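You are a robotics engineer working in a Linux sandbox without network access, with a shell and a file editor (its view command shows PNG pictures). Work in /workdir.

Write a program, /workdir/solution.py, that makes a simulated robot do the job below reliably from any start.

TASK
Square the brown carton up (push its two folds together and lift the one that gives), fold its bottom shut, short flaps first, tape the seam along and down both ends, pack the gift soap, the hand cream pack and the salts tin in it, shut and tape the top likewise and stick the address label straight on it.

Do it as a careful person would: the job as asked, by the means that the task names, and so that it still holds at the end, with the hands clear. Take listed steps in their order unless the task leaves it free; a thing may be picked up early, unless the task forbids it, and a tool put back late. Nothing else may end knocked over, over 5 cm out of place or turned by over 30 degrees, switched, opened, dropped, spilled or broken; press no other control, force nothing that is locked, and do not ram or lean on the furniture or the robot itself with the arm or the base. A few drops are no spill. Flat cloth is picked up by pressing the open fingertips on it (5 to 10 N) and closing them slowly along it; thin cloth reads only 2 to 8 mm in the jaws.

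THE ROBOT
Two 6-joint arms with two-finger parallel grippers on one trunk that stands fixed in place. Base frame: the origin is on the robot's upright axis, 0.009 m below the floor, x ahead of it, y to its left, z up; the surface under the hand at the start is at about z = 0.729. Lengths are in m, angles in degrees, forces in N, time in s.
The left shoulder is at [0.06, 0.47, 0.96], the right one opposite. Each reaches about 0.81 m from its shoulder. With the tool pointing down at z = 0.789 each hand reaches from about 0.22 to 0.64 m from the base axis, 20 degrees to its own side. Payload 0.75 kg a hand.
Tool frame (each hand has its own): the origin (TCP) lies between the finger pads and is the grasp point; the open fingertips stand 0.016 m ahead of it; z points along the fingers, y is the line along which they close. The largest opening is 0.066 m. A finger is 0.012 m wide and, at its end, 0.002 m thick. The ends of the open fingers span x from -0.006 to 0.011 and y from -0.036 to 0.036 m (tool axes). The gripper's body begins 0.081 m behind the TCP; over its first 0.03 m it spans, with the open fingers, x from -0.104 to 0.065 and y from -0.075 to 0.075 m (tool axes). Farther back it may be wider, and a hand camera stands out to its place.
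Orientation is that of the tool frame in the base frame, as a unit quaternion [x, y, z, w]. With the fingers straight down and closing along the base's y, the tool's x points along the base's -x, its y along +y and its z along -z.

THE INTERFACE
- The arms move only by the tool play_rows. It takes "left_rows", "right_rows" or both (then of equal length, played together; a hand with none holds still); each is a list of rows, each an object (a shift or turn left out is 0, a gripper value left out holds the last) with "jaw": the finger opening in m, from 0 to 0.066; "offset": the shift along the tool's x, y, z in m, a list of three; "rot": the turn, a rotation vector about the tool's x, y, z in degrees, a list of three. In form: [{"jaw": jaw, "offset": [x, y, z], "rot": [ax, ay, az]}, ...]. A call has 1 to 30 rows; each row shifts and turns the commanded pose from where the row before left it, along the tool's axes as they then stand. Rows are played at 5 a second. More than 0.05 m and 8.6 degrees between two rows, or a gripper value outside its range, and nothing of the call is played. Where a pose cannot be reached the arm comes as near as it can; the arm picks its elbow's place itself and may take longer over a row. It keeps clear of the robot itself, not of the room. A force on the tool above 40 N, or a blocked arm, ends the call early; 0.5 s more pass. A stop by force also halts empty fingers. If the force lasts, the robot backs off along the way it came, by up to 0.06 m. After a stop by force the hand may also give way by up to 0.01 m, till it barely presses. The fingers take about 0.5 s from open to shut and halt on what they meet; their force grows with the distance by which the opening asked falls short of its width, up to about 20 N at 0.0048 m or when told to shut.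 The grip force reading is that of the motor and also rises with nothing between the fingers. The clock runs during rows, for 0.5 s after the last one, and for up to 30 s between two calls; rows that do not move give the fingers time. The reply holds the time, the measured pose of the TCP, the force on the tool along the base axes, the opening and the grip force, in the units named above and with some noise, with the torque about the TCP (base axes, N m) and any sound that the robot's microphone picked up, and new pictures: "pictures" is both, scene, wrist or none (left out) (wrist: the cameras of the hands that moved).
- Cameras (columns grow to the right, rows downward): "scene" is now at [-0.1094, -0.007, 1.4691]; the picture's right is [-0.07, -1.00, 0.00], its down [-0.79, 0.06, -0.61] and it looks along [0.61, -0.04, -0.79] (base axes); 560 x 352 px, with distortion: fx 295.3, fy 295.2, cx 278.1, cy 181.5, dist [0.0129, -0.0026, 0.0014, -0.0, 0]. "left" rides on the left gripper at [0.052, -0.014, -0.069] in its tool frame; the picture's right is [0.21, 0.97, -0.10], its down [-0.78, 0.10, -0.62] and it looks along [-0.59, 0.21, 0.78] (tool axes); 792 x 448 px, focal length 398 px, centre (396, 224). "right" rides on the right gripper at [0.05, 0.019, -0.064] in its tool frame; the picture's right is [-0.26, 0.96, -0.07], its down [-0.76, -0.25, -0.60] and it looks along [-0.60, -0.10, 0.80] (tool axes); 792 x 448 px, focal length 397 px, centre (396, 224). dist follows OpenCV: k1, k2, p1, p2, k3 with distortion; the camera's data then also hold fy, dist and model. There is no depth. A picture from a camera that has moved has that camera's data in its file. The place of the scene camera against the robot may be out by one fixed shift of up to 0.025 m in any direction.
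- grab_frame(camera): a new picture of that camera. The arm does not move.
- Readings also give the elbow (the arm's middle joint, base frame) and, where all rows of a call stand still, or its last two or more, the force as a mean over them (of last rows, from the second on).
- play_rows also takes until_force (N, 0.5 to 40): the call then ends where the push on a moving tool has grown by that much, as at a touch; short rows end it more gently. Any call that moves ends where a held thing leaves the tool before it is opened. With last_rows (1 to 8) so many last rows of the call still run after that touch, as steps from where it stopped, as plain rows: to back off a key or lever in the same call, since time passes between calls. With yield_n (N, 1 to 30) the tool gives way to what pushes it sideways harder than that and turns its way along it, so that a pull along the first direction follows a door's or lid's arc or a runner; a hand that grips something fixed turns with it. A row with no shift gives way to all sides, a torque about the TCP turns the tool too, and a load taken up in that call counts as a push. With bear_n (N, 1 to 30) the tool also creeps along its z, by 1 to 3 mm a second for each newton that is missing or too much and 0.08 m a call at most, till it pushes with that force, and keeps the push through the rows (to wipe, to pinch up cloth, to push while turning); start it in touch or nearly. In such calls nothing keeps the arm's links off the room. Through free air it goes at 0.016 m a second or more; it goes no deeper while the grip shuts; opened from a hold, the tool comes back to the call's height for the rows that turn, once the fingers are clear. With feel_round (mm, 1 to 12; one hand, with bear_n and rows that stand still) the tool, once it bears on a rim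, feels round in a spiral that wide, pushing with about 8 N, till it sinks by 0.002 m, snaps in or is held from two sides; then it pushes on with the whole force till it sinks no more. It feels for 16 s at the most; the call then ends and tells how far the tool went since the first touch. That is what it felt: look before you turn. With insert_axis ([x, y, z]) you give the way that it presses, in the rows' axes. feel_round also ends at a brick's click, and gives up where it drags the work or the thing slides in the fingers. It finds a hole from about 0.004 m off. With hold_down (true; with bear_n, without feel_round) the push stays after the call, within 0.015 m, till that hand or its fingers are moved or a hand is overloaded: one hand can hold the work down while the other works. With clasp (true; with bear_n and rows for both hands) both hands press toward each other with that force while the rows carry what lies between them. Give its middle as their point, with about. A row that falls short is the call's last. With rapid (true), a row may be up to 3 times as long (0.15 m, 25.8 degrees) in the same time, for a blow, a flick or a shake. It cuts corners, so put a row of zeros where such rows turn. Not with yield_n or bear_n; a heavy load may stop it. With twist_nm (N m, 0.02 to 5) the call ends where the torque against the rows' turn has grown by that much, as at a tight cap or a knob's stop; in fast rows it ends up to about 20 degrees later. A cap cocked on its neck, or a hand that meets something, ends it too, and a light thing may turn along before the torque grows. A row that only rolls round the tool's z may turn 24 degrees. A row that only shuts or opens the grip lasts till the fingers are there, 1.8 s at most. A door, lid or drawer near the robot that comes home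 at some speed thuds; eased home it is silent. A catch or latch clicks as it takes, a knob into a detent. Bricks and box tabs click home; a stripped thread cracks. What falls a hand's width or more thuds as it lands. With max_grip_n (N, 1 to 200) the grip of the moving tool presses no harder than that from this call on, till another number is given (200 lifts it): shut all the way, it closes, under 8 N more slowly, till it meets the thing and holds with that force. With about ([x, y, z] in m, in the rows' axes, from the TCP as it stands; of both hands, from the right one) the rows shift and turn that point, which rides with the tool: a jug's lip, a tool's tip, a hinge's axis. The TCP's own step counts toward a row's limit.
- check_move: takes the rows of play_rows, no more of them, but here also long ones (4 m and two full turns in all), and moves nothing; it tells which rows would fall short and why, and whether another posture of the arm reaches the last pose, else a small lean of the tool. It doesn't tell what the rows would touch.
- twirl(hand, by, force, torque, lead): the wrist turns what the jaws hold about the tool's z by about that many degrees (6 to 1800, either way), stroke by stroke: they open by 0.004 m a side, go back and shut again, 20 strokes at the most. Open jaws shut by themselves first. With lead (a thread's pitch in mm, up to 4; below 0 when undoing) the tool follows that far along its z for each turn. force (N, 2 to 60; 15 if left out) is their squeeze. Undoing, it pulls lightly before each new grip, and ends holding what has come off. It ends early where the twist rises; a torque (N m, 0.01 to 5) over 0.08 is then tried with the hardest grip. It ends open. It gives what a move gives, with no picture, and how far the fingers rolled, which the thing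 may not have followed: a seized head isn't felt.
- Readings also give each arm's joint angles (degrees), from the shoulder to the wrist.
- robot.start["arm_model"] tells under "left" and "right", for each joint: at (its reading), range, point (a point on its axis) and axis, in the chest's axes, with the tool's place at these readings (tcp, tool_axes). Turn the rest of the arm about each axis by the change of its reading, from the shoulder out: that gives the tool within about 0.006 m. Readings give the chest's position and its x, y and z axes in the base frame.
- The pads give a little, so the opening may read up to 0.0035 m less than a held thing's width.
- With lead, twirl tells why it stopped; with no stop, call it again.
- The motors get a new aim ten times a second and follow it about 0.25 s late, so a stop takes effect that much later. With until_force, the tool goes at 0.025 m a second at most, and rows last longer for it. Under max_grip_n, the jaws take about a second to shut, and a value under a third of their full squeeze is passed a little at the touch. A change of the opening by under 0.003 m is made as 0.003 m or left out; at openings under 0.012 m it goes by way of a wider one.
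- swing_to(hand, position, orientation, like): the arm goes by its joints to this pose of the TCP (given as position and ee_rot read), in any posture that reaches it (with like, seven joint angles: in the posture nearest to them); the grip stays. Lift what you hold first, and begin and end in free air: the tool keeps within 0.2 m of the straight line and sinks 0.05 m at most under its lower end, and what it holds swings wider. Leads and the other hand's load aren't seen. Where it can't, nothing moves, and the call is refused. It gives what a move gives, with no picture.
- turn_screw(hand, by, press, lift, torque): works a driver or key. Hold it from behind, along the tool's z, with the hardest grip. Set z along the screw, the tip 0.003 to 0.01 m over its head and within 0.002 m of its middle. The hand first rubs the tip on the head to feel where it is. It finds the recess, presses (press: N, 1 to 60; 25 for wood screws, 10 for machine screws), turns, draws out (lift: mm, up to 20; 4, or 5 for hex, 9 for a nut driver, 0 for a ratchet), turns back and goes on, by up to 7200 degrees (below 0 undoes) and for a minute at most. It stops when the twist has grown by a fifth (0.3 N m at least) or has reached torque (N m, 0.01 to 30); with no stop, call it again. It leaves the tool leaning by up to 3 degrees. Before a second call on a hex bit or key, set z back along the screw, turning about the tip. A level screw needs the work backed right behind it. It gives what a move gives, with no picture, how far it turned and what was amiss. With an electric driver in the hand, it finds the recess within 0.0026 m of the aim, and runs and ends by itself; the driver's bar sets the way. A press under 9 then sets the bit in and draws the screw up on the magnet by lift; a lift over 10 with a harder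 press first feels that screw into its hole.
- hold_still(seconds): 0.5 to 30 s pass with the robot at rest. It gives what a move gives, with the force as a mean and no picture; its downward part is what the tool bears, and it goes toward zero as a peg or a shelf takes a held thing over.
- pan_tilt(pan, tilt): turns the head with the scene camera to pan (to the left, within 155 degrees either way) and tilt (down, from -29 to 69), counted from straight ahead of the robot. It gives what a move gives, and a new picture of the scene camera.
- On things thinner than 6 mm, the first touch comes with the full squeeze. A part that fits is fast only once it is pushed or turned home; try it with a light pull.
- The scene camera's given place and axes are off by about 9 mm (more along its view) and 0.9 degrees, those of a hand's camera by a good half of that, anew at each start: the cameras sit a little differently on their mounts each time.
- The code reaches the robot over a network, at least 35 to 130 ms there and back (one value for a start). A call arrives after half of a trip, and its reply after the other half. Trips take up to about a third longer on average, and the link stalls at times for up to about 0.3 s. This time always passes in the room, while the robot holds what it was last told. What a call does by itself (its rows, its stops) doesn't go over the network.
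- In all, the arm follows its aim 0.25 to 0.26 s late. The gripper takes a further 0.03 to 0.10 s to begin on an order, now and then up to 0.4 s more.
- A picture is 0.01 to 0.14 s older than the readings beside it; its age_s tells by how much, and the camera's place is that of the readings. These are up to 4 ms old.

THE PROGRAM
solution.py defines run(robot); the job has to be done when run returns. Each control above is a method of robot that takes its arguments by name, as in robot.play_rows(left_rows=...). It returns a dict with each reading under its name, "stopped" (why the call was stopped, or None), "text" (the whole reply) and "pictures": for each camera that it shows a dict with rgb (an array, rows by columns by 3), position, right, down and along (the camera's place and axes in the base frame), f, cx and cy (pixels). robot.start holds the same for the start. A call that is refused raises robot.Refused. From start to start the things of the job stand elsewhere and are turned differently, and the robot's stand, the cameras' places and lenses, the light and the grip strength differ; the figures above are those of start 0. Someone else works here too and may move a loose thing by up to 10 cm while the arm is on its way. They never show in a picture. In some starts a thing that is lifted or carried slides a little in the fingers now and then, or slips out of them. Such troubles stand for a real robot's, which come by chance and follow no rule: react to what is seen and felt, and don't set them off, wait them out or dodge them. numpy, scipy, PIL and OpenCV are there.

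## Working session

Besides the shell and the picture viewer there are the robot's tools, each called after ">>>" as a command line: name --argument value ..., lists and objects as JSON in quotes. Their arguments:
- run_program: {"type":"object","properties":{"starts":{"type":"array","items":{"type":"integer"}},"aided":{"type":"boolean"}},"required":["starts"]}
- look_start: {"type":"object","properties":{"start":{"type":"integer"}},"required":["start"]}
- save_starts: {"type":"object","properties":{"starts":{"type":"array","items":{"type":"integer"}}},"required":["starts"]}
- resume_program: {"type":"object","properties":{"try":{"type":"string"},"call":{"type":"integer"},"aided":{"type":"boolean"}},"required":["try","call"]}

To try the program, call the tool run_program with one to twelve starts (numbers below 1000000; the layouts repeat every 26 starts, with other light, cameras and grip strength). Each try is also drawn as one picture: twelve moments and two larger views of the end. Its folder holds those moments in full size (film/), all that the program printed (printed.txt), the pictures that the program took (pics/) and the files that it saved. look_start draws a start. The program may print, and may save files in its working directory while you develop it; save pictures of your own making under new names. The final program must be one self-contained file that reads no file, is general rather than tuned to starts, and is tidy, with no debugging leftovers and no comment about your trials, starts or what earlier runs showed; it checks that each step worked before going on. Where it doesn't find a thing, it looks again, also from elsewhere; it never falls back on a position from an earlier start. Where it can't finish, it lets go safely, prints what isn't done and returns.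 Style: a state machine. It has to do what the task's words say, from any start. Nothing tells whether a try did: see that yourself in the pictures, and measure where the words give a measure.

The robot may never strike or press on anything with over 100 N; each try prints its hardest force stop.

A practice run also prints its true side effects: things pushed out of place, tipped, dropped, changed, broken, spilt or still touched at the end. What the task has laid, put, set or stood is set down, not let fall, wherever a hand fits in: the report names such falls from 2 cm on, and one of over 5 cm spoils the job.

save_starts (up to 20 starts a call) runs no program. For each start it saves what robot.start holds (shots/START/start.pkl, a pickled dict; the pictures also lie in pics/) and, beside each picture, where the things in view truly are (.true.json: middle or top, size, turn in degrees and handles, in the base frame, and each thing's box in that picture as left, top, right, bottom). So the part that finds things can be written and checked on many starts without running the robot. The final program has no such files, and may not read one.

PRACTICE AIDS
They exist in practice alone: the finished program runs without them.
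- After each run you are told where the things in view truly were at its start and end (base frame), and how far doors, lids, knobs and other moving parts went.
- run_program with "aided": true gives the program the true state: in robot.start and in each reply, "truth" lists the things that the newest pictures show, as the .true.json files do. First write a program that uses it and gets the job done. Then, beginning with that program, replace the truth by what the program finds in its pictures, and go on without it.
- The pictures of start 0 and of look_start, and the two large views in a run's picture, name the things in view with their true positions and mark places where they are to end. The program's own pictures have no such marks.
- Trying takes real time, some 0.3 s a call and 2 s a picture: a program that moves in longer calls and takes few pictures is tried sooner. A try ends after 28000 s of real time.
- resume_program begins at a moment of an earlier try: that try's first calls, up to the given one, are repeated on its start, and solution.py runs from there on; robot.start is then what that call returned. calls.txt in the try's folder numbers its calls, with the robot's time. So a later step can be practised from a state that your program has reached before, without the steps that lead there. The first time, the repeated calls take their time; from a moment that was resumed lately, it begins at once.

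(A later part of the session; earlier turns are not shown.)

```bash
cd /workdir; cat > tmp/tab.py <<'E'
import json
names=set()
def load(s):
    T={}
    for c in ['scene','left','right']:
        for t in json.load(open(f'shots/{s}/pics/000_{c}.true.json'))['things']:
            T[t['name']]=t; names.add(t['name'])
    return T
for s in range(26):
    T=load(s)
    c=T.get('brown carton'); i=T.get('brown carton inside'); l=T.get('address label'); tr=T['order tray']; lf=T.get('carton leaflet'); b=T['brown carton back wall']; lw=T['brown carton left wall']
    print(s,'C',c and (c['centre'],c['size'],c['yaw']),i and (i['size'],i['yaw']),b['pivot'],b['now'],lw['pivot'],'L',l and (l['centre'],l['size'][:2],l['yaw']),'T',tr['centre'][:2],tr['yaw'], 'LF', lf and (lf['centre'][:2], lf['yaw']))
print(names)
for s in range(26):
    T=load(s)
    print(s,[(T[n]['centre'],T[n]['size'],T[n]['yaw']) for n in ['gift soap','hand cream pack','salts tin'] if n in T])
E
python3 tmp/tab.py
```

```text
0 C ([0.458, 0.033, 0.73], [0.22, 0.101, 0.004], -91.0) ([0.208, 0.138], -91.0) [0.454, -0.227, 0.738] 178.0 [0.457, -0.007, 0.738] L ([0.424, -0.449, 0.812], [0.076, 0.114], -96.0) T [0.467, 0.329] -131.0 LF ([0.759, 0.266], -96.0)
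1 C ([0.419, 0.038, 0.722], [0.22, 0.101, 0.004], -95.0) ([0.208, 0.138], -95.0) [0.398, -0.221, 0.729] 178.0 [0.416, -0.002, 0.73] L ([0.447, -0.451, 0.804], [0.076, 0.114], -88.0) T [0.355, 0.344] -114.0 LF ([0.697, 0.323], -83.0)
2 C None ([0.208, 0.138], -108.0) [0.356, -0.172, 0.734] 178.0 [0.425, 0.037, 0.734] L ([0.436, -0.504, 0.808], [0.076, 0.114], -89.0) T [0.457, 0.289] 81.0 LF None
3 C ([0.4, 0.085, 0.726], [0.22, 0.101, 0.004], -79.0) ([0.208, 0.138], -79.0) [0.449, -0.17, 0.733] 178.0 [0.408, 0.046, 0.734] L ([0.438, -0.412, 0.808], [0.076, 0.114], -84.0) T [0.502, 0.373] 172.0 LF None
4 C ([0.431, 0.143, 0.718], [0.22, 0.101, 0.004], -101.0) ([0.208, 0.138], -101.0) [0.383, -0.112, 0.726] 178.0 [0.424, 0.104, 0.726] L ([0.482, -0.368, 0.8], [0.076, 0.114], -93.0) T [0.44, 0.438] 38.0 LF None
5 C ([0.402, 0.048, 0.716], [0.22, 0.101, 0.004], -101.0) ([0.208, 0.138], -101.0) [0.354, -0.207, 0.723] 178.0 [0.395, 0.009, 0.724] L ([0.43, -0.434, 0.798], [0.076, 0.114], -96.0) T [0.392, 0.347] 92.0 LF ([0.674, 0.369], -88.0)
6 C ([0.425, 0.067, 0.725], [0.22, 0.101, 0.004], -88.0) ([0.208, 0.138], -88.0) [0.433, -0.192, 0.732] 178.0 [0.426, 0.027, 0.732] L ([0.47, -0.418, 0.806], [0.076, 0.114], -86.0) T [0.496, 0.343] 134.0 LF None
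7 C ([0.464, 0.043, 0.718], [0.22, 0.101, 0.004], -86.0) ([0.208, 0.138], -86.0) [0.481, -0.217, 0.726] 178.0 [0.467, 0.003, 0.726] L ([0.542, -0.44, 0.8], [0.076, 0.114], -86.0) T [0.38, 0.322] 22.0 LF None
8 C ([0.4, 0.066, 0.721], [0.22, 0.101, 0.004], -102.0) ([0.208, 0.138], -102.0) [0.344, -0.188, 0.729] 178.0 [0.391, 0.027, 0.729] L ([0.424, -0.439, 0.803], [0.076, 0.114], -97.0) T [0.491, 0.369] 95.0 LF None
9 C ([0.427, 0.105, 0.718], [0.22, 0.101, 0.004], -81.0) ([0.208, 0.138], -81.0) [0.466, -0.151, 0.725] 178.0 [0.433, 0.066, 0.725] L ([0.512, -0.41, 0.799], [0.076, 0.114], -92.0) T [0.464, 0.421] -159.0 LF None
10 C ([0.465, 0.023, 0.726], [0.22, 0.101, 0.004], -103.0) ([0.208, 0.138], -103.0) [0.405, -0.23, 0.733] 178.0 [0.456, -0.016, 0.734] L ([0.472, -0.461, 0.808], [0.076, 0.114], -104.0) T [0.492, 0.319] 22.0 LF None
11 C None ([0.208, 0.138], -108.0) [0.307, -0.125, 0.726] 178.0 [0.377, 0.084, 0.726] L ([0.492, -0.392, 0.8], [0.076, 0.114], -80.0) T [0.425, 0.398] 5.0 LF ([0.702, 0.411], -86.0)
12 C ([0.427, 0.041, 0.716], [0.22, 0.101, 0.004], -84.0) ([0.208, 0.138], -84.0) [0.457, -0.217, 0.723] 178.0 [0.432, 0.001, 0.724] L ([0.462, -0.481, 0.798], [0.076, 0.114], -95.0) T [0.479, 0.268] -85.0 LF None
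13 C ([0.406, -0.008, 0.726], [0.22, 0.101, 0.004], -100.0) ([0.208, 0.138], -100.0) [0.359, -0.263, 0.733] 178.0 [0.399, -0.047, 0.733] L ([0.395, -0.5, 0.807], [0.076, 0.114], -101.0) T [0.438, 0.285] -125.0 LF ([0.726, 0.239], -94.0)
14 C ([0.486, 0.128, 0.725], [0.22, 0.101, 0.004], -89.0) ([0.208, 0.138], -89.0) [0.49, -0.132, 0.732] 178.0 [0.487, 0.088, 0.733] L ([0.588, -0.365, 0.807], [0.076, 0.114], -85.0) T [0.483, 0.459] 56.0 LF ([0.769, 0.425], -83.0)
15 C ([0.483, 0.067, 0.73], [0.22, 0.101, 0.004], -94.0) ([0.208, 0.138], -94.0) [0.465, -0.193, 0.738] 178.0 [0.48, 0.027, 0.738] L ([0.509, -0.408, 0.812], [0.076, 0.114], -95.0) T [0.451, 0.369] -153.0 LF ([0.76, 0.364], -89.0)
16 C ([0.357, 0.097, 0.722], [0.22, 0.101, 0.004], -89.0) ([0.208, 0.138], -89.0) [0.361, -0.163, 0.729] 178.0 [0.357, 0.057, 0.729] L ([0.393, -0.422, 0.803], [0.076, 0.114], -95.0) T [0.433, 0.411] -10.0 LF None
17 C ([0.394, 0.109, 0.719], [0.22, 0.101, 0.004], -108.0) ([0.208, 0.138], -108.0) [0.316, -0.138, 0.726] 178.0 [0.382, 0.071, 0.727] L ([0.469, -0.399, 0.801], [0.076, 0.114], -87.0) T [0.389, 0.38] 55.0 LF None
18 C ([0.473, 0.049, 0.727], [0.22, 0.101, 0.004], -93.0) ([0.208, 0.138], -93.0) [0.457, -0.21, 0.734] 178.0 [0.47, 0.009, 0.735] L ([0.488, -0.442, 0.809], [0.076, 0.114], -94.0) T [0.489, 0.344] -1.0 LF None
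19 C ([0.35, 0.069, 0.729], [0.22, 0.101, 0.004], -87.0) ([0.208, 0.138], -87.0) [0.366, -0.19, 0.736] 178.0 [0.353, 0.029, 0.737] L ([0.461, -0.417, 0.811], [0.076, 0.114], -81.0) T [0.399, 0.384] -110.0 LF None
20 C ([0.414, 0.068, 0.715], [0.22, 0.101, 0.004], -76.0) ([0.208, 0.138], -76.0) [0.475, -0.185, 0.722] 178.0 [0.423, 0.029, 0.722] L ([0.481, -0.449, 0.796], [0.076, 0.114], -87.0) T [0.463, 0.302] 93.0 LF None
21 C ([0.431, 0.084, 0.729], [0.22, 0.101, 0.004], -79.0) ([0.208, 0.138], -79.0) [0.479, -0.172, 0.736] 178.0 [0.438, 0.044, 0.737] L ([0.463, -0.415, 0.811], [0.076, 0.114], -91.0) T [0.405, 0.326] -88.0 LF None
22 C ([0.456, 0.044, 0.714], [0.22, 0.101, 0.004], -83.0) ([0.208, 0.138], -83.0) [0.49, -0.213, 0.721] 178.0 [0.461, 0.005, 0.722] L ([0.484, -0.452, 0.796], [0.076, 0.114], -85.0) T [0.41, 0.34] -27.0 LF ([0.68, 0.347], -87.0)
23 C ([0.406, 0.01, 0.716], [0.22, 0.101, 0.004], -101.0) ([0.208, 0.138], -101.0) [0.356, -0.245, 0.723] 178.0 [0.399, -0.029, 0.724] L ([0.353, -0.46, 0.798], [0.076, 0.114], -99.0) T [0.401, 0.272] 83.0 LF None
24 C ([0.5, 0.024, 0.722], [0.22, 0.101, 0.004], -103.0) ([0.208, 0.138], -103.0) [0.442, -0.229, 0.729] 178.0 [0.491, -0.014, 0.729] L ([0.449, -0.477, 0.803], [0.076, 0.114], -96.0) T [0.468, 0.293] -106.0 LF None
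25 C ([0.417, 0.064, 0.724], [0.22, 0.101, 0.004], -91.0) ([0.208, 0.138], -91.0) [0.413, -0.196, 0.731] 178.0 [0.416, 0.024, 0.731] L ([0.435, -0.447, 0.805], [0.076, 0.114], -97.0) T [0.468, 0.322] -72.0 LF None
{'brown carton left bottom flap', 'tape board', 'carton leaflet', 'address label', 'salts tin', 'brown carton back bottom flap', 'brown carton inside', 'brown carton back top flap', 'brown carton left wall', 'brown carton back wall', 'brown carton front top flap', 'brown carton', 'gift soap', 'brown carton front bottom flap', 'order tray', 'hand cream pack', 'red tape gun', 'brown carton left top flap'}
0 [([0.401, 0.359, 0.749], [0.078, 0.048, 0.031], 91.0), ([0.465, 0.311, 0.751], [0.099, 0.035, 0.033], 53.0), ([0.511, 0.267, 0.757], [0.049, 0.049, 0.047], 169.0)]
1 [([0.273, 0.364, 0.741], [0.086, 0.053, 0.031], 58.0), ([0.344, 0.342, 0.744], [0.108, 0.039, 0.037], -108.0), ([0.418, 0.321, 0.748], [0.052, 0.052, 0.045], 140.0)]
2 [([0.531, 0.278, 0.745], [0.081, 0.05, 0.031], 168.0), ([0.46, 0.292, 0.745], [0.093, 0.033, 0.031], -97.0), ([0.393, 0.302, 0.751], [0.054, 0.054, 0.042], -108.0)]
3 [([0.499, 0.449, 0.744], [0.086, 0.053, 0.03], -167.0), ([0.502, 0.371, 0.746], [0.097, 0.035, 0.033], -11.0), ([0.494, 0.311, 0.751], [0.056, 0.056, 0.044], 159.0)]
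4 [([0.48, 0.373, 0.737], [0.085, 0.053, 0.031], -151.0), ([0.434, 0.428, 0.739], [0.1, 0.036, 0.034], -137.0), ([0.391, 0.481, 0.744], [0.053, 0.053, 0.044], -116.0)]
5 [([0.486, 0.334, 0.734], [0.086, 0.053, 0.03], -88.0), ([0.37, 0.352, 0.736], [0.098, 0.035, 0.033], -81.0), ([0.312, 0.325, 0.741], [0.054, 0.054, 0.044], -119.0)]
6 [([0.527, 0.392, 0.745], [0.09, 0.056, 0.032], -29.0), ([0.502, 0.33, 0.747], [0.106, 0.038, 0.036], -36.0), ([0.436, 0.286, 0.751], [0.048, 0.048, 0.045], -50.0)]
7 [([0.418, 0.239, 0.737], [0.09, 0.056, 0.03], -161.0), ([0.37, 0.306, 0.738], [0.097, 0.035, 0.033], -147.0), ([0.331, 0.403, 0.743], [0.056, 0.056, 0.043], -54.0)]
8 [([0.569, 0.361, 0.741], [0.082, 0.051, 0.032], -28.0), ([0.489, 0.373, 0.742], [0.105, 0.038, 0.036], -104.0), ([0.412, 0.334, 0.748], [0.048, 0.048, 0.047], 90.0)]
9 [([0.427, 0.485, 0.736], [0.08, 0.05, 0.031], 48.0), ([0.485, 0.41, 0.738], [0.102, 0.037, 0.035], 15.0), ([0.465, 0.346, 0.744], [0.052, 0.052, 0.046], 7.0)]
10 [([0.503, 0.253, 0.746], [0.079, 0.049, 0.034], -4.0), ([0.469, 0.315, 0.745], [0.093, 0.034, 0.032], -165.0), ([0.455, 0.402, 0.753], [0.05, 0.05, 0.047], -43.0)]
11 [([0.418, 0.353, 0.739], [0.089, 0.055, 0.033], -169.0), ([0.406, 0.417, 0.739], [0.096, 0.035, 0.033], -176.0), ([0.41, 0.491, 0.744], [0.048, 0.048, 0.044], 168.0)]
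12 [([0.398, 0.246, 0.736], [0.09, 0.056, 0.033], 99.0), ([0.479, 0.251, 0.735], [0.094, 0.034, 0.032], 94.0), ([0.549, 0.286, 0.741], [0.054, 0.054, 0.043], 65.0)]
13 [([0.371, 0.337, 0.746], [0.082, 0.05, 0.034], 76.0), ([0.445, 0.309, 0.745], [0.092, 0.033, 0.031], 51.0), ([0.497, 0.264, 0.752], [0.053, 0.053, 0.045], -7.0)]
14 [([0.548, 0.424, 0.745], [0.082, 0.051, 0.033], -101.0), ([0.474, 0.459, 0.745], [0.098, 0.035, 0.033], -134.0), ([0.415, 0.515, 0.752], [0.049, 0.049, 0.047], 142.0)]
15 [([0.403, 0.439, 0.748], [0.089, 0.055, 0.03], -168.0), ([0.458, 0.381, 0.751], [0.104, 0.037, 0.035], 23.0), ([0.491, 0.307, 0.755], [0.05, 0.05, 0.043], 43.0)]
16 [([0.412, 0.348, 0.741], [0.086, 0.053, 0.032], 149.0), ([0.444, 0.409, 0.742], [0.102, 0.037, 0.035], 142.0), ([0.444, 0.482, 0.747], [0.053, 0.053, 0.044], 20.0)]
17 [([0.443, 0.329, 0.737], [0.083, 0.052, 0.03], 29.0), ([0.361, 0.372, 0.74], [0.105, 0.038, 0.036], -129.0), ([0.319, 0.411, 0.743], [0.051, 0.051, 0.042], -9.0)]
18 [([0.486, 0.284, 0.745], [0.078, 0.048, 0.03], -14.0), ([0.493, 0.354, 0.748], [0.103, 0.037, 0.035], -11.0), ([0.466, 0.421, 0.752], [0.052, 0.052, 0.042], -122.0)]
19 [([0.319, 0.418, 0.749], [0.09, 0.056, 0.033], 69.0), ([0.413, 0.371, 0.75], [0.106, 0.038, 0.036], 53.0), ([0.483, 0.356, 0.754], [0.051, 0.051, 0.043], -176.0)]
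20 [([0.548, 0.294, 0.734], [0.087, 0.054, 0.031], -82.0), ([0.461, 0.318, 0.734], [0.094, 0.034, 0.032], -78.0), ([0.387, 0.282, 0.74], [0.053, 0.053, 0.044], -113.0)]
21 [([0.329, 0.329, 0.748], [0.084, 0.052, 0.033], -111.0), ([0.407, 0.341, 0.749], [0.101, 0.036, 0.034], 88.0), ([0.465, 0.329, 0.755], [0.053, 0.053, 0.046], 169.0)]
22 [([0.354, 0.282, 0.734], [0.079, 0.049, 0.034], -12.0), ([0.42, 0.352, 0.734], [0.098, 0.035, 0.033], 159.0), ([0.426, 0.411, 0.741], [0.049, 0.049, 0.047], -12.0)]
23 [([0.476, 0.282, 0.736], [0.079, 0.049, 0.033], 121.0), ([0.399, 0.272, 0.737], [0.103, 0.037, 0.035], -55.0), ([0.318, 0.258, 0.74], [0.049, 0.049, 0.042], -94.0)]
24 [([0.386, 0.313, 0.741], [0.083, 0.051, 0.032], 54.0), ([0.46, 0.309, 0.742], [0.101, 0.036, 0.034], 59.0), ([0.522, 0.254, 0.748], [0.051, 0.051, 0.045], 169.0)]
25 [([0.394, 0.292, 0.744], [0.09, 0.056, 0.034], 26.0), ([0.47, 0.323, 0.744], [0.096, 0.035, 0.033], -69.0), ([0.526, 0.35, 0.748], [0.048, 0.048, 0.042], 30.0)]
```

```bash
cd /workdir; cat > tmp/tab2.py <<'E'
import json
for s in range(26):
    for c in ['scene','left','right']:
        for t in json.load(open(f'shots/{s}/pics/000_{c}.true.json'))['things']:
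            if 'tape' in t['name']: print(s,c,t)
E
python3 tmp/tab2.py
```

```text
2 scene {'name': 'red tape gun', 'centre': [0.428, -0.358, 0.762], 'size': [0.307, 0.125, 0.058], 'yaw': 1.0, 'tilt': 0, 'foot_top_z': [0.733, 0.791], 'handles': [[0.335, -0.377, 0.762]], 'box': [340, 89, 390, 169]}
2 left {'name': 'red tape gun', 'centre': [0.428, -0.358, 0.762], 'size': [0.307, 0.125, 0.058], 'yaw': 1.0, 'tilt': 0, 'foot_top_z': [0.733, 0.791], 'handles': [[0.335, -0.377, 0.762]]}
2 right {'name': 'red tape gun', 'centre': [0.428, -0.358, 0.762], 'size': [0.307, 0.125, 0.058], 'yaw': 1.0, 'tilt': 0, 'foot_top_z': [0.733, 0.791], 'handles': [[0.335, -0.377, 0.762]], 'box': [91, 69, 250, 212]}
3 scene {'name': 'red tape gun', 'centre': [0.416, -0.268, 0.761], 'size': [0.307, 0.125, 0.058], 'yaw': 6.0, 'tilt': 0, 'foot_top_z': [0.732, 0.79], 'handles': [[0.325, -0.295, 0.761]], 'box': [363, 136, 412, 229]}
3 left {'name': 'red tape gun', 'centre': [0.416, -0.268, 0.761], 'size': [0.307, 0.125, 0.058], 'yaw': 6.0, 'tilt': 0, 'foot_top_z': [0.732, 0.79], 'handles': [[0.325, -0.295, 0.761]]}
3 right {'name': 'red tape gun', 'centre': [0.416, -0.268, 0.761], 'size': [0.307, 0.125, 0.058], 'yaw': 6.0, 'tilt': 0, 'foot_top_z': [0.732, 0.79], 'handles': [[0.325, -0.295, 0.761]], 'box': [0, 24, 217, 316]}
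4 scene {'name': 'red tape gun', 'centre': [0.482, -0.222, 0.754], 'size': [0.307, 0.125, 0.058], 'yaw': -3.0, 'tilt': 0, 'foot_top_z': [0.725, 0.783], 'handles': [[0.388, -0.235, 0.754]], 'box': [355, 206, 391, 280]}
4 left {'name': 'red tape gun', 'centre': [0.482, -0.222, 0.754], 'size': [0.307, 0.125, 0.058], 'yaw': -3.0, 'tilt': 0, 'foot_top_z': [0.725, 0.783], 'handles': [[0.388, -0.235, 0.754]]}
4 right {'name': 'red tape gun', 'centre': [0.482, -0.222, 0.754], 'size': [0.307, 0.125, 0.058], 'yaw': -3.0, 'tilt': 0, 'foot_top_z': [0.725, 0.783], 'handles': [[0.388, -0.235, 0.754]], 'box': [144, 71, 338, 314]}
6 scene {'name': 'red tape gun', 'centre': [0.453, -0.273, 0.76], 'size': [0.307, 0.125, 0.058], 'yaw': 4.0, 'tilt': 0, 'foot_top_z': [0.731, 0.789], 'handles': [[0.361, -0.297, 0.76]], 'box': [345, 127, 385, 206]}
6 left {'name': 'red tape gun', 'centre': [0.453, -0.273, 0.76], 'size': [0.307, 0.125, 0.058], 'yaw': 4.0, 'tilt': 0, 'foot_top_z': [0.731, 0.789], 'handles': [[0.361, -0.297, 0.76]]}
6 right {'name': 'red tape gun', 'centre': [0.453, -0.273, 0.76], 'size': [0.307, 0.125, 0.058], 'yaw': 4.0, 'tilt': 0, 'foot_top_z': [0.731, 0.789], 'handles': [[0.361, -0.297, 0.76]], 'box': [70, 25, 317, 326]}
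7 scene {'name': 'red tape gun', 'centre': [0.524, -0.295, 0.754], 'size': [0.307, 0.125, 0.058], 'yaw': 4.0, 'tilt': 0, 'foot_top_z': [0.725, 0.783], 'handles': [[0.432, -0.32, 0.754]], 'box': [323, 98, 365, 168]}
7 left {'name': 'red tape gun', 'centre': [0.524, -0.295, 0.754], 'size': [0.307, 0.125, 0.058], 'yaw': 4.0, 'tilt': 0, 'foot_top_z': [0.725, 0.783], 'handles': [[0.432, -0.32, 0.754]]}
7 right {'name': 'red tape gun', 'centre': [0.524, -0.295, 0.754], 'size': [0.307, 0.125, 0.058], 'yaw': 4.0, 'tilt': 0, 'foot_top_z': [0.725, 0.783], 'handles': [[0.432, -0.32, 0.754]], 'box': [141, 79, 333, 311]}
8 scene {'name': 'red tape gun', 'centre': [0.435, -0.294, 0.757], 'size': [0.307, 0.125, 0.058], 'yaw': -7.0, 'tilt': 0, 'foot_top_z': [0.728, 0.786], 'handles': [[0.341, -0.3, 0.757]], 'box': [323, 79, 363, 164]}
8 left {'name': 'red tape gun', 'centre': [0.435, -0.294, 0.757], 'size': [0.307, 0.125, 0.058], 'yaw': -7.0, 'tilt': 0, 'foot_top_z': [0.728, 0.786], 'handles': [[0.341, -0.3, 0.757]]}
8 right {'name': 'red tape gun', 'centre': [0.435, -0.294, 0.757], 'size': [0.307, 0.125, 0.058], 'yaw': -7.0, 'tilt': 0, 'foot_top_z': [0.728, 0.786], 'handles': [[0.341, -0.3, 0.757]], 'box': [64, 0, 287, 244]}
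9 scene {'name': 'red tape gun', 'centre': [0.51, -0.265, 0.753], 'size': [0.307, 0.125, 0.058], 'yaw': -2.0, 'tilt': 0, 'foot_top_z': [0.724, 0.782], 'handles': [[0.416, -0.279, 0.753]], 'box': [358, 176, 394, 242]}
9 left {'name': 'red tape gun', 'centre': [0.51, -0.265, 0.753], 'size': [0.307, 0.125, 0.058], 'yaw': -2.0, 'tilt': 0, 'foot_top_z': [0.724, 0.782], 'handles': [[0.416, -0.279, 0.753]]}
9 right {'name': 'red tape gun', 'centre': [0.51, -0.265, 0.753], 'size': [0.307, 0.125, 0.058], 'yaw': -2.0, 'tilt': 0, 'foot_top_z': [0.724, 0.782], 'handles': [[0.416, -0.279, 0.753]], 'box': [128, 159, 265, 381]}
11 scene {'name': 'red tape gun', 'centre': [0.459, -0.251, 0.754], 'size': [0.307, 0.125, 0.058], 'yaw': 10.0, 'tilt': 0, 'foot_top_z': [0.725, 0.783], 'handles': [[0.37, -0.285, 0.754]], 'box': [360, 186, 411, 276]}
11 left {'name': 'red tape gun', 'centre': [0.459, -0.251, 0.754], 'size': [0.307, 0.125, 0.058], 'yaw': 10.0, 'tilt': 0, 'foot_top_z': [0.725, 0.783], 'handles': [[0.37, -0.285, 0.754]]}
11 right {'name': 'red tape gun', 'centre': [0.459, -0.251, 0.754], 'size': [0.307, 0.125, 0.058], 'yaw': 10.0, 'tilt': 0, 'foot_top_z': [0.725, 0.783], 'handles': [[0.37, -0.285, 0.754]], 'box': [40, 155, 288, 404]}
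12 scene {'name': 'red tape gun', 'centre': [0.467, -0.335, 0.751], 'size': [0.307, 0.125, 0.058], 'yaw': -5.0, 'tilt': 0, 'foot_top_z': [0.722, 0.78], 'handles': [[0.372, -0.345, 0.751]], 'box': [310, 188, 356, 270]}
12 left {'name': 'red tape gun', 'centre': [0.467, -0.335, 0.751], 'size': [0.307, 0.125, 0.058], 'yaw': -5.0, 'tilt': 0, 'foot_top_z': [0.722, 0.78], 'handles': [[0.372, -0.345, 0.751]]}
12 right {'name': 'red tape gun', 'centre': [0.467, -0.335, 0.751], 'size': [0.307, 0.125, 0.058], 'yaw': -5.0, 'tilt': 0, 'foot_top_z': [0.722, 0.78], 'handles': [[0.372, -0.345, 0.751]], 'box': [126, 111, 254, 254]}
16 scene {'name': 'red tape gun', 'centre': [0.399, -0.277, 0.757], 'size': [0.307, 0.125, 0.058], 'yaw': -5.0, 'tilt': 0, 'foot_top_z': [0.728, 0.786], 'handles': [[0.304, -0.286, 0.757]], 'box': [307, 173, 347, 250]}
16 left {'name': 'red tape gun', 'centre': [0.399, -0.277, 0.757], 'size': [0.307, 0.125, 0.058], 'yaw': -5.0, 'tilt': 0, 'foot_top_z': [0.728, 0.786], 'handles': [[0.304, -0.286, 0.757]]}
16 right {'name': 'red tape gun', 'centre': [0.399, -0.277, 0.757], 'size': [0.307, 0.125, 0.058], 'yaw': -5.0, 'tilt': 0, 'foot_top_z': [0.728, 0.786], 'handles': [[0.304, -0.286, 0.757]], 'box': [59, 9, 284, 312]}
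17 scene {'name': 'red tape gun', 'centre': [0.455, -0.255, 0.754], 'size': [0.307, 0.125, 0.058], 'yaw': 3.0, 'tilt': 0, 'foot_top_z': [0.725, 0.783], 'handles': [[0.362, -0.277, 0.754]], 'box': [359, 119, 395, 190]}
17 left {'name': 'red tape gun', 'centre': [0.455, -0.255, 0.754], 'size': [0.307, 0.125, 0.058], 'yaw': 3.0, 'tilt': 0, 'foot_top_z': [0.725, 0.783], 'handles': [[0.362, -0.277, 0.754]]}
17 right {'name': 'red tape gun', 'centre': [0.455, -0.255, 0.754], 'size': [0.307, 0.125, 0.058], 'yaw': 3.0, 'tilt': 0, 'foot_top_z': [0.725, 0.783], 'handles': [[0.362, -0.277, 0.754]], 'box': [96, 69, 292, 294]}
18 scene {'name': 'red tape gun', 'centre': [0.49, -0.297, 0.762], 'size': [0.307, 0.125, 0.058], 'yaw': -4.0, 'tilt': 0, 'foot_top_z': [0.733, 0.791], 'handles': [[0.396, -0.308, 0.762]], 'box': [367, 119, 409, 201]}
18 left {'name': 'red tape gun', 'centre': [0.49, -0.297, 0.762], 'size': [0.307, 0.125, 0.058], 'yaw': -4.0, 'tilt': 0, 'foot_top_z': [0.733, 0.791], 'handles': [[0.396, -0.308, 0.762]]}
18 right {'name': 'red tape gun', 'centre': [0.49, -0.297, 0.762], 'size': [0.307, 0.125, 0.058], 'yaw': -4.0, 'tilt': 0, 'foot_top_z': [0.733, 0.791], 'handles': [[0.396, -0.308, 0.762]], 'box': [207, 176, 345, 361]}
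19 scene {'name': 'red tape gun', 'centre': [0.431, -0.274, 0.764], 'size': [0.307, 0.125, 0.058], 'yaw': 9.0, 'tilt': 0, 'foot_top_z': [0.735, 0.793], 'handles': [[0.341, -0.307, 0.764]], 'box': [367, 153, 411, 230]}
19 left {'name': 'red tape gun', 'centre': [0.431, -0.274, 0.764], 'size': [0.307, 0.125, 0.058], 'yaw': 9.0, 'tilt': 0, 'foot_top_z': [0.735, 0.793], 'handles': [[0.341, -0.307, 0.764]]}
19 right {'name': 'red tape gun', 'centre': [0.431, -0.274, 0.764], 'size': [0.307, 0.125, 0.058], 'yaw': 9.0, 'tilt': 0, 'foot_top_z': [0.735, 0.793], 'handles': [[0.341, -0.307, 0.764]], 'box': [0, 3, 249, 277]}
20 scene {'name': 'red tape gun', 'centre': [0.467, -0.304, 0.75], 'size': [0.307, 0.125, 0.058], 'yaw': 3.0, 'tilt': 0, 'foot_top_z': [0.721, 0.779], 'handles': [[0.374, -0.327, 0.75]], 'box': [345, 85, 391, 168]}
20 left {'name': 'red tape gun', 'centre': [0.467, -0.304, 0.75], 'size': [0.307, 0.125, 0.058], 'yaw': 3.0, 'tilt': 0, 'foot_top_z': [0.721, 0.779], 'handles': [[0.374, -0.327, 0.75]]}
20 right {'name': 'red tape gun', 'centre': [0.467, -0.304, 0.75], 'size': [0.307, 0.125, 0.058], 'yaw': 3.0, 'tilt': 0, 'foot_top_z': [0.721, 0.779], 'handles': [[0.374, -0.327, 0.75]], 'box': [112, 82, 304, 295]}
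21 scene {'name': 'red tape gun', 'centre': [0.46, -0.27, 0.764], 'size': [0.307, 0.125, 0.058], 'yaw': -1.0, 'tilt': 0, 'foot_top_z': [0.735, 0.793], 'handles': [[0.366, -0.285, 0.764]], 'box': [313, 137, 358, 218]}
21 left {'name': 'red tape gun', 'centre': [0.46, -0.27, 0.764], 'size': [0.307, 0.125, 0.058], 'yaw': -1.0, 'tilt': 0, 'foot_top_z': [0.735, 0.793], 'handles': [[0.366, -0.285, 0.764]]}
21 right {'name': 'red tape gun', 'centre': [0.46, -0.27, 0.764], 'size': [0.307, 0.125, 0.058], 'yaw': -1.0, 'tilt': 0, 'foot_top_z': [0.735, 0.793], 'handles': [[0.366, -0.285, 0.764]], 'box': [124, 84, 305, 285]}
22 scene {'name': 'red tape gun', 'centre': [0.465, -0.308, 0.749], 'size': [0.307, 0.125, 0.058], 'yaw': 5.0, 'tilt': 0, 'foot_top_z': [0.72, 0.778], 'handles': [[0.373, -0.333, 0.749]], 'box': [332, 80, 377, 157]}
22 left {'name': 'red tape gun', 'centre': [0.465, -0.308, 0.749], 'size': [0.307, 0.125, 0.058], 'yaw': 5.0, 'tilt': 0, 'foot_top_z': [0.72, 0.778], 'handles': [[0.373, -0.333, 0.749]]}
22 right {'name': 'red tape gun', 'centre': [0.465, -0.308, 0.749], 'size': [0.307, 0.125, 0.058], 'yaw': 5.0, 'tilt': 0, 'foot_top_z': [0.72, 0.778], 'handles': [[0.373, -0.333, 0.749]], 'box': [49, 205, 286, 448]}
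23 scene {'name': 'red tape gun', 'centre': [0.368, -0.315, 0.751], 'size': [0.307, 0.125, 0.058], 'yaw': -9.0, 'tilt': 0, 'foot_top_z': [0.722, 0.78], 'handles': [[0.273, -0.319, 0.751]], 'box': [316, 157, 347, 222]}
23 left {'name': 'red tape gun', 'centre': [0.368, -0.315, 0.751], 'size': [0.307, 0.125, 0.058], 'yaw': -9.0, 'tilt': 0, 'foot_top_z': [0.722, 0.78], 'handles': [[0.273, -0.319, 0.751]]}
23 right {'name': 'red tape gun', 'centre': [0.368, -0.315, 0.751], 'size': [0.307, 0.125, 0.058], 'yaw': -9.0, 'tilt': 0, 'foot_top_z': [0.722, 0.78], 'handles': [[0.273, -0.319, 0.751]], 'box': [145, 0, 312, 204]}
24 scene {'name': 'red tape gun', 'centre': [0.458, -0.332, 0.757], 'size': [0.307, 0.125, 0.058], 'yaw': -6.0, 'tilt': 0, 'foot_top_z': [0.728, 0.786], 'handles': [[0.363, -0.339, 0.757]], 'box': [311, 152, 342, 211]}
24 scene {'name': 'tape board', 'centre': [0.451, -0.407, 0.724], 'size': [0.27, 0.33, 0.008], 'yaw': -96.0, 'tilt': 0, 'foot_top_z': [0.72, 0.728], 'box': [308, 158, 384, 217]}
24 left {'name': 'red tape gun', 'centre': [0.458, -0.332, 0.757], 'size': [0.307, 0.125, 0.058], 'yaw': -6.0, 'tilt': 0, 'foot_top_z': [0.728, 0.786], 'handles': [[0.363, -0.339, 0.757]]}
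24 left {'name': 'tape board', 'centre': [0.451, -0.407, 0.724], 'size': [0.27, 0.33, 0.008], 'yaw': -96.0, 'tilt': 0, 'foot_top_z': [0.72, 0.728]}
24 right {'name': 'red tape gun', 'centre': [0.458, -0.332, 0.757], 'size': [0.307, 0.125, 0.058], 'yaw': -6.0, 'tilt': 0, 'foot_top_z': [0.728, 0.786], 'handles': [[0.363, -0.339, 0.757]], 'box': [121, 16, 319, 316]}
24 right {'name': 'tape board', 'centre': [0.451, -0.407, 0.724], 'size': [0.27, 0.33, 0.008], 'yaw': -96.0, 'tilt': 0, 'foot_top_z': [0.72, 0.728], 'box': [0, 0, 342, 291]}
25 scene {'name': 'red tape gun', 'centre': [0.446, -0.302, 0.759], 'size': [0.307, 0.125, 0.058], 'yaw': -7.0, 'tilt': 0, 'foot_top_z': [0.73, 0.788], 'handles': [[0.351, -0.308, 0.759]], 'box': [328, 90, 367, 168]}
25 left {'name': 'red tape gun', 'centre': [0.446, -0.302, 0.759], 'size': [0.307, 0.125, 0.058], 'yaw': -7.0, 'tilt': 0, 'foot_top_z': [0.73, 0.788], 'handles': [[0.351, -0.308, 0.759]]}
25 right {'name': 'red tape gun', 'centre': [0.446, -0.302, 0.759], 'size': [0.307, 0.125, 0.058], 'yaw': -7.0, 'tilt': 0, 'foot_top_z': [0.73, 0.788], 'handles': [[0.351, -0.308, 0.759]], 'box': [53, 127, 286, 377]}
```

```bash
cd /workdir; mkdir -p dev; cat > solution.py <<'E'
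import numpy as np, time
from scipy.spatial.transform import Rotation as Rot

def run(robot):
    def show(tag, r):
        print('==', tag); print(r['text'][:1500])
    print([a for a in dir(robot) if not a.startswith('_')])
    r = robot.play_rows(right_rows=[{'offset':[0,0,-0.01]}]*2); show('up', r); print(r.keys())
    for i in range(3):
        r = robot.play_rows(right_rows=[{'offset':[0,0,0]}]*2); print(r['right_position'], r['right_ee_rot'], r['right_contact_force'])
    for i in range(4):
        r = robot.play_rows(right_rows=[{'offset':[0,-0.002,0]}]); print(r['right_position'], r['right_ee_rot'], r['right_contact_force'])
    r = robot.play_rows(right_rows=[{'offset':[0,-0.02,0]}]*10, pictures='both'); show('side', r)
    r = robot.play_rows(right_rows=[{'offset':[0,0,0.02]}]*5, pictures='wrist'); show('side', r)
    r = robot.check_move(right_rows=[{'offset':[-0.5,0,0.02]}]); print(r)
    r = robot.swing_to(hand='left', position=[0.55,0.27,0.93], orientation=list((Rot.from_euler('y',-25,degrees=True)*Rot.from_quat([0,1,0,0])).as_quat())); show('swing', r)
    r = robot.grab_frame(camera='left'); show('grab', r)
    r = robot.swing_to(hand='right', position=[0.3,-0.55,1.05], orientation=[0,1,0,0]); show('swing', r)
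    r = robot.swing_to(hand='left', position=[0.3,0.55,1.05], orientation=[0,1,0,0]); show('swing', r)
    r = robot.pan_tilt(pan=0, tilt=50); show('pt', r)
E
```

```text
(no output)
```

>>> run_program --starts '[0]' --aided true

```text
start 0: the program ran to its end; ended at 19 s after 16 calls; force stops 0; side effects: none; picture: runs/004_start0/film.png
truly, at the start (base frame, m): brown carton middle [0.458, 0.033, 0.73], turned -91.0 degrees; gift soap middle [0.401, 0.359, 0.749], turned 91.0 degrees; brown carton inside top [0.413, 0.034, 0.807], turned -91.0 degrees; hand cream pack middle [0.465, 0.311, 0.751], turned 53.0 degrees; salts tin middle [0.511, 0.267, 0.757], turned 169.0 degrees; address label middle [0.424, -0.449, 0.812], turned -96.0 degrees; order tray middle [0.467, 0.329, 0.735], turned -131.0 degrees; brown carton back bottom flap middle [0.367, -0.115, 0.74], turned to 0.0 degrees (shut 90.0, open 0.0); brown carton front bottom flap middle [0.369, 0.035, 0.73], turned to 0.0 degrees (shut 90.0, open 0.0); brown carton back wall middle [0.456, -0.117, 0.74], turned to 178.0 degrees (shut 90.0, open 0.0); brown carton left bottom flap middle [0.374, 0.07, 0.737], turned to 0.0 degrees (shut 90.0, open 0.0); brown carton left wall middle [0.459, 0.068, 0.737], turned to 2.0 degrees (shut 90.0, open 0.0); brown carton back top flap middle [0.544, -0.118, 0.74], turned to 0.0 degrees (shut 90.0, open 0.0); brown carton front top flap middle [0.547, 0.032, 0.73], turned to 0.0 degrees (shut 90.0, open 0.0); brown carton left top flap middle [0.544, 0.067, 0.737], turned to 0.0 degrees (shut 90.0, open 0.0); carton leaflet middle [0.759, 0.266, 0.861], turned -96.0 degrees
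truly, at the end (base frame, m): gift soap middle [0.401, 0.359, 0.749], turned 91.0 degrees; brown carton inside top [0.413, 0.034, 0.807], turned -91.0 degrees; hand cream pack middle [0.465, 0.311, 0.751], turned 53.0 degrees; salts tin middle [0.511, 0.267, 0.757], turned 169.0 degrees; address label middle [0.424, -0.449, 0.812], turned -96.0 degrees; label feeder middle [0.45, -0.452, 0.774], turned -96.0 degrees; tape board middle [0.426, -0.379, 0.733], turned -96.0 degrees; red tape gun middle [0.432, -0.304, 0.766], turned -6.0 degrees; order tray middle [0.467, 0.329, 0.735], turned -131.0 degrees
truly, parts that move: brown carton back bottom flap turns from 90 (shut) to 0 (open) degrees: 0 at the start, 0 to 0 on the way, 0 at the end; brown carton front bottom flap turns from 90 (shut) to 0 (open) degrees: 0 at the start, 0 to 0 on the way, 0 at the end; brown carton back wall turns from 90 (shut) to 0 (open) degrees: 178 at the start, 178 to 178 on the way, 178 at the end; brown carton left bottom flap turns from 90 (shut) to 0 (open) degrees: 0 at the start, 0 to 0 on the way, 0 at the end; brown carton left wall turns from 90 (shut) to 0 (open) degrees: 2 at the start, 2 to 2 on the way, 2 at the end; brown carton back top flap turns from 90 (shut) to 0 (open) degrees: 0 at the start, 0 to 0 on the way, 0 at the end; brown carton front top flap turns from 90 (shut) to 0 (open) degrees: 0 at the start, 0 to 0 on the way, 0 at the end; brown carton left top flap turns from 90 (shut) to 0 (open) degrees: 0 at the start, 0 to 0 on the way, 0 at the end
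6, 5.5, 0.0, 111.7, 0.1, 62.9, 35.2]
right_elbow: [0.132, -0.419, 1.253]
chest position: [-0.0, -0.0001, 0.9602]
chest axes: [[1.0, 0.0, 0.0], [0.0, 1.0, 0.0], [0.0, 0.0, 1.0]]
head pan, tilt: [-4.1, 52.4]
== grab
taken
== swing
time_s: 15.6
left_position: [0.5482, 0.2706, 0.9257]
left_ee_rot: [-0.001, 0.978, 0.002, 0.211]
left_contact_force: [-0.5, 0.2, 4.8]
left_moment: [-0.01, 0.27, 0.14]
left_opening: 0.066
left_gripper_force: 0.0
left_joint angles: [26.2, 22.9, 0.0, 87.6, -14.2, 48.5, 33.6]
left_elbow: [0.2139, 0.3939, 1.213]
right_position: [0.3024, -0.5501, 1.0451]
right_ee_rot: [-0.001, 1.0, 0.003, -0.006]
right_contact_force: [8.9, -2.4, 0.7]
right_moment: [-0.13, -0.32, -0.03]
right_opening: 0.066
right_gripper_force: 0.2
right_joint angles: [-18.3, -19.0, 0.0, 112.5, 0.1, 87.4, -18.5]
right_elbow: [0.0209, -0.457, 1.2629]
chest position: [-0.0, -0.0001, 0.9602]
chest axes: [[1.0, -0.0001, 0.0], [0.0001, 1.0, 0.0], [0.0, 0.0, 1.0]]
head pan, tilt: [-4.1, 52.4]
== swing
time_s: 17.4
left_position: [0.302, 0.5507, 1.0459]
left_ee_rot: [0.001, 1.0, 0.0, -0.008]
left_contact_force: [8.3, 2.6, 2.0]
left_moment: [0.2, -0.21, 0.02]
left_opening: 0.066
left_gripper_force: 0.0
left_joint angles: [-18.2, -19.0, 0.0, 112.3, -0.3, 87.5, -18.4]
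left_elbow: [0.0212, 0.4569, 1.2629]
right_position: [0.302, -0.5504, 1.0452]
right_ee_rot: [-0.001, 1.0, 0.003, -0.007]
right_contact_force: [8.5, -2.6, 1.5]
right_moment: [-0.16, -0.35, -0.03]
right_opening: 0.066
right_gripper_force: 0.1
right_joint angles: [-18.4, -19.0, 0.0, 112.5, 0.1, 87.4, -18.6]
right_elbow: [0.0209, -0.457, 1.2629]
chest position: [-0.0, -0.0001, 0.9602]
chest axes: [[1.0, 0.0001, 0.0], [-0.0001, 1.0, 0.0], [0.0, 0.0, 1.0]]
head pan, tilt: [-4.1, 52.4]
== pt
time_s: 18.5
left_position: [0.3018, 0.5505, 1.0454]
left_ee_rot: [0.002, 1.0, -0.001, -0.008]
left_contact_force: [9.8, 1.6, 1.8]
left_moment: [0.21, -0.23, 0.02]
left_opening: 0.066
left_gripper_force: 0.0
left_joint angles: [-18.2, -19.0, 0.0, 112.4, -0.2, 87.6, -18.4]
left_elbow: [0.0212, 0.4569, 1.2629]
right_position: [0.302, -0.5504, 1.0452]
right_ee_rot: [-0.001, 1.0, 0.003, -0.007]
right_contact_force: [9.0, -3.0, 0.4]
right_moment: [-0.17, -0.38, 0.0]
right_opening: 0.066
right_gripper_force: 0.0
right_joint angles: [-18.4, -19.0, 0.0, 112.5, 0.1, 87.4, -18.6]
right_elbow: [0.0209, -0.457, 1.2629]
chest position: [-0.0, -0.0001, 0.9602]
chest axes: [[1.0, 0.0, 0.0], [0.0, 1.0, 0.0], [0.0, 0.0, 1.0]]
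head pan, tilt: [-0.1, 50.0]
```

```bash
cd /workdir; ls -R runs/004_start0; cat runs/004_start0/calls.txt; grep -v -E "^(left_|chest|head)" runs/004_start0/printed.txt | head -70
```

```text
runs/004_start0:
calls.txt
film
film.png
pics
printed.txt
solution.py

runs/004_start0/film:
00_0s.png
01_0s.png
02_6s.png
03_6s.png
04_10s.png
05_10s.png
06_16s.png
07_16s.png
08_19s.png
09_19s.png
10_19s.png
11_19s.png

runs/004_start0/pics:
000_left.json
000_left.png
000_right.json
000_right.png
000_scene.json
000_scene.png
010_right.json
010_right.png
010_scene.json
010_scene.png
011_right.json
011_right.png
014_left.json
014_left.png
018_scene.json
018_scene.png
1 1.0 s play_rows
2 2.0 s play_rows
3 3.1 s play_rows
4 4.1 s play_rows
5 5.0 s play_rows
6 5.9 s play_rows
7 6.8 s play_rows
8 7.6 s play_rows
9 10.2 s play_rows
10 11.9 s play_rows
11 12.1 s check_move
12 13.5 s swing_to
13 13.7 s grab_frame
14 15.6 s swing_to
15 17.4 s swing_to
16 18.5 s pan_tilt
['Refused', 'start']
== up
time_s: 1.0
right_position: [0.347, -0.0563, 1.009]
right_ee_rot: [-0.003, 1.0, -0.006, -0.004]
right_contact_force: [-10.2, -13.9, -5.5]
right_moment: [0.26, -0.27, -0.06]
right_opening: 0.066
right_gripper_force: 0.1
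right_joint angles: [55.2, 31.5, 0.0, 53.9, 0.0, 95.4, 54.9]
right_elbow: [0.178, -0.2999, 1.1851]
right joints allow a turn about the tool's z of: [120.0, -230.0]
dict_keys(['stopped', 'text', 'time_s', 'left_position', 'left_ee_rot', 'left_contact_force', 'left_moment', 'left_opening', 'left_gripper_force', 'left_joint angles', 'left_elbow', 'right_position', 'right_ee_rot', 'right_contact_force', 'right_moment', 'right_opening', 'right_gripper_force', 'right_joint angles', 'right_elbow', "right joints allow a turn about the tool's z of", 'chest position', 'chest axes', 'head pan, tilt', 'truth', 'pictures'])
[0.347, -0.0564, 1.0091] [-0.003, 1.0, -0.006, -0.004] [-10.1, -14.1, -6.5]
[0.347, -0.0564, 1.0091] [-0.003, 1.0, -0.006, -0.004] [-10.7, -13.2, -6.1]
[0.347, -0.0564, 1.0091] [-0.003, 1.0, -0.006, -0.004] [-9.7, -12.8, -6.0]
[0.347, -0.0564, 1.0092] [-0.003, 1.0, -0.006, -0.004] [-3.2, -3.4, -2.3]
[0.3478, -0.0581, 1.0071] [-0.003, 1.0, -0.009, -0.006] [6.3, 9.3, 5.1]
[0.3473, -0.0599, 1.0036] [-0.003, 1.0, -0.012, -0.009] [9.8, 14.5, 4.1]
[0.348, -0.0614, 1.0005] [-0.003, 1.0, -0.015, -0.01] [12.9, 18.8, 3.5]
== side
time_s: 10.2
right_position: [0.3487, -0.2626, 1.0086]
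right_ee_rot: [-0.002, 1.0, -0.007, -0.011]
right_contact_force: [10.4, 7.3, 2.4]
right_moment: [-0.3, 0.25, 0.0]
right_opening: 0.066
right_gripper_force: 0.0
right_joint angles: [35.7, 1.1, 0.0, 98.6, 0.1, 81.9, 35.4]
right_elbow: [0.1129, -0.432, 1.2588]
right joints allow a turn about the tool's z of: [140.0, -210.0]
== side
time_s: 11.9
right_position: [0.3483, -0.2631, 0.9163]
right_ee_rot: [-0.004, 1.0, 0.0, -0.001]
right_contact_force: [0.5, 0.7, 5.2]
right_moment: [-0.25, 0.22, 0.07]
right_opening: 0.066
right_gripper_force: 0.0
right_joint angles: [35.6, 5.5, 0.0, 111.6, 0.1, 63.0, 35.2]
right_elbow: [0.132, -0.419, 1.253]
right joints allow a turn about the tool's z of: [140.0, -210.0]
{'stopped': None, 'text': 'right hand would fall short: row 1 (row 1: the arm is stretched; short by 0.242 m and 0.0 degrees; no clear posture reaches the last pose from here)', 'right hand would fall short': 'row 1 (row 1: the arm is stretched; short by 0.242 m and 0.0 degrees; no clear posture reaches the last pose from here)', 'truth': [{'name': 'brown carton', 'centre': [0.458, 0.033, 0.73], 'size': [0.22, 0.101, 0.004], 'yaw': -91.0, 'tilt': 0, 'foot_top_z': [0.729, 0.732]}, {'name': 'gift soap', 'centre': [0.401, 0.359, 0.749], 'size': [0.078, 0.048, 0.031], 'yaw': 91.0, 'tilt': 0, 'foot_top_z': [0.734, 0.765]}, {'name': 'brown carton inside', 'top': [0.413, 0.034, 0.807], 'size': [0.208, 0.138], 'yaw': -91.0}, {'name': 'hand cream pack', 'centre': [0.465, 0.311, 0.751], 'size': [0.099, 0.035, 0.033], 'yaw': 53.0, 'tilt': 0, 'foot_top_z': [0.734, 0.767]}, {'name': 'salts tin', 'centre': [0.511, 0.267, 0.757], 'size': [0.049, 0.049, 0.047], 'yaw': 169.0, 'tilt': 0, 'foot_top_z': [0.734, 0.781]}, {'name': 'address label', 'centre': [0.424, -0.449, 0.812], 'size': [0.076, 0.114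, 0.0], 'yaw': -96.0, 'tilt': 0, 'foot_top_z': [0.811, 0.812]}, {'name': 'red tape gun', 'centre': [0.432, -0.304, 0.766], 'size': [0.307, 0.125, 0.058], 'yaw': -6.0, 'tilt': 0, 'foot_top_z': [0.737, 0.795], 'handles': [[0.337, -0.312, 0.766]]}, {'name': 'brown carton right bottom flap', 'centre': [0.37, -0.15, 0.733], 'handles': [[0.341, -0.126, 0.732]], 'moves': 'turns', 'axis': [0.02, 1.0, -0.03], 'pivot': [0.408, -0.151, 0.733], 'now': -0.0, 'shut_open': [90.0, 0.0]}, {'name': 'tape board', 'centre': [0.426, -0.379, 0.733], 'size': [0.27, 0.33, 0.008], 'yaw': -96.0, 'tilt': 0, 'foot_top_z': [0.729, 0.737]}, {'name': 'brown carton back bottom flap', 'centre': [0.367, -0.115, 0.74], 'handles': [[0.336, -0.15, 0.74]], 'moves': 'turns', 'axis': [-0.02, -1.0, 0.0], 'pivot': [0.405, -0.116, 0.74], 'now': 0.0, 'shut_open': [90.0, 0.0]}, {'name': 'brown carton right wall', 'centre': [0.455, -0.152, 0.733], 'moves': 'turns', 'axis': [-1.0, 0.02, 0.0], 'pivot': [0.456, -0.077, 0.732], 'now': 2.0, 'shut_open': [90.0, 0.0]}, {'name': 'order tray', 'centre': [0.467, 0.329, 0.735], 'size': [0.149, 0.261, 0.013], 'yaw': -131.0, 'tilt': 0, 'foot_top_z': [0.729, 0.741]}, {'name': 'brown carton back wall', 'centre': [0.456, -0.117, 0.74], 'moves': 'turns', 'axis': [-1.0, 0.02, 0.0], 'pivot': [0.454, -0.227, 0.738], 'now': 178.0, 'shut_open': [90.0, 0.0]}, {'name': 'label feeder', 'centre': [0.45, -0.452, 0.774], 'size': [0.12, 0.118, 0.075], 'yaw': -96.0, 'tilt': 0, 'foot_top_z': [0.737, 0.812]}, {'name': 'brown carton right top flap', 'centre': [0.54, -0.153, 0.733], 'handles': [[0.57, -0.154, 0.733]], 'moves': 'turns', 'axis': [-0.02, -1.0, 0.03], 'pivot': [0.502, -0.152, 0.733], 'now': -0.0, 'shut_open': [90.0, 0.0]}, {'name': 'brown carton back top flap', 'centre': [0.544, -0.118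, 0.74], 'handles': [[0.574, -0.119, 0.74]], 'moves': 'turns', 'axis': [0.02, 1.0, 0.0], 'pivot': [0.506, -0.117, 0.74], 'now': 0.0, 'shut_open': [90.0, 0.0]}], 'pictures': {}}
== swing
time_s: 13.5
right_position: [0.3482, -0.2634, 0.9157]
right_ee_rot: [-0.004, 1.0, 0.0, -0.001]
right_contact_force: [0.5, 1.0, 5.4]
right_moment: [-0.26, 0.25, 0.01]
right_opening: 0.066
right_gripper_force: 0.1
right_joint angles: [35.6, 5.5, 0.0, 111.7, 0.1, 62.9, 35.2]
right_elbow: [0.132, -0.419, 1.253]
== grab
taken
== swing
time_s: 15.6
right_position: [0.3024, -0.5501, 1.0451]
right_ee_rot: [-0.001, 1.0, 0.003, -0.006]
right_contact_force: [8.9, -2.4, 0.7]
right_moment: [-0.13, -0.32, -0.03]
right_opening: 0.066
right_gripper_force: 0.2
right_joint angles: [-18.3, -19.0, 0.0, 112.5, 0.1, 87.4, -18.5]
right_elbow: [0.0209, -0.457, 1.2629]
== swing
time_s: 17.4
right_position: [0.302, -0.5504, 1.0452]
right_ee_rot: [-0.001, 1.0, 0.003, -0.007]
right_contact_force: [8.5, -2.6, 1.5]
```

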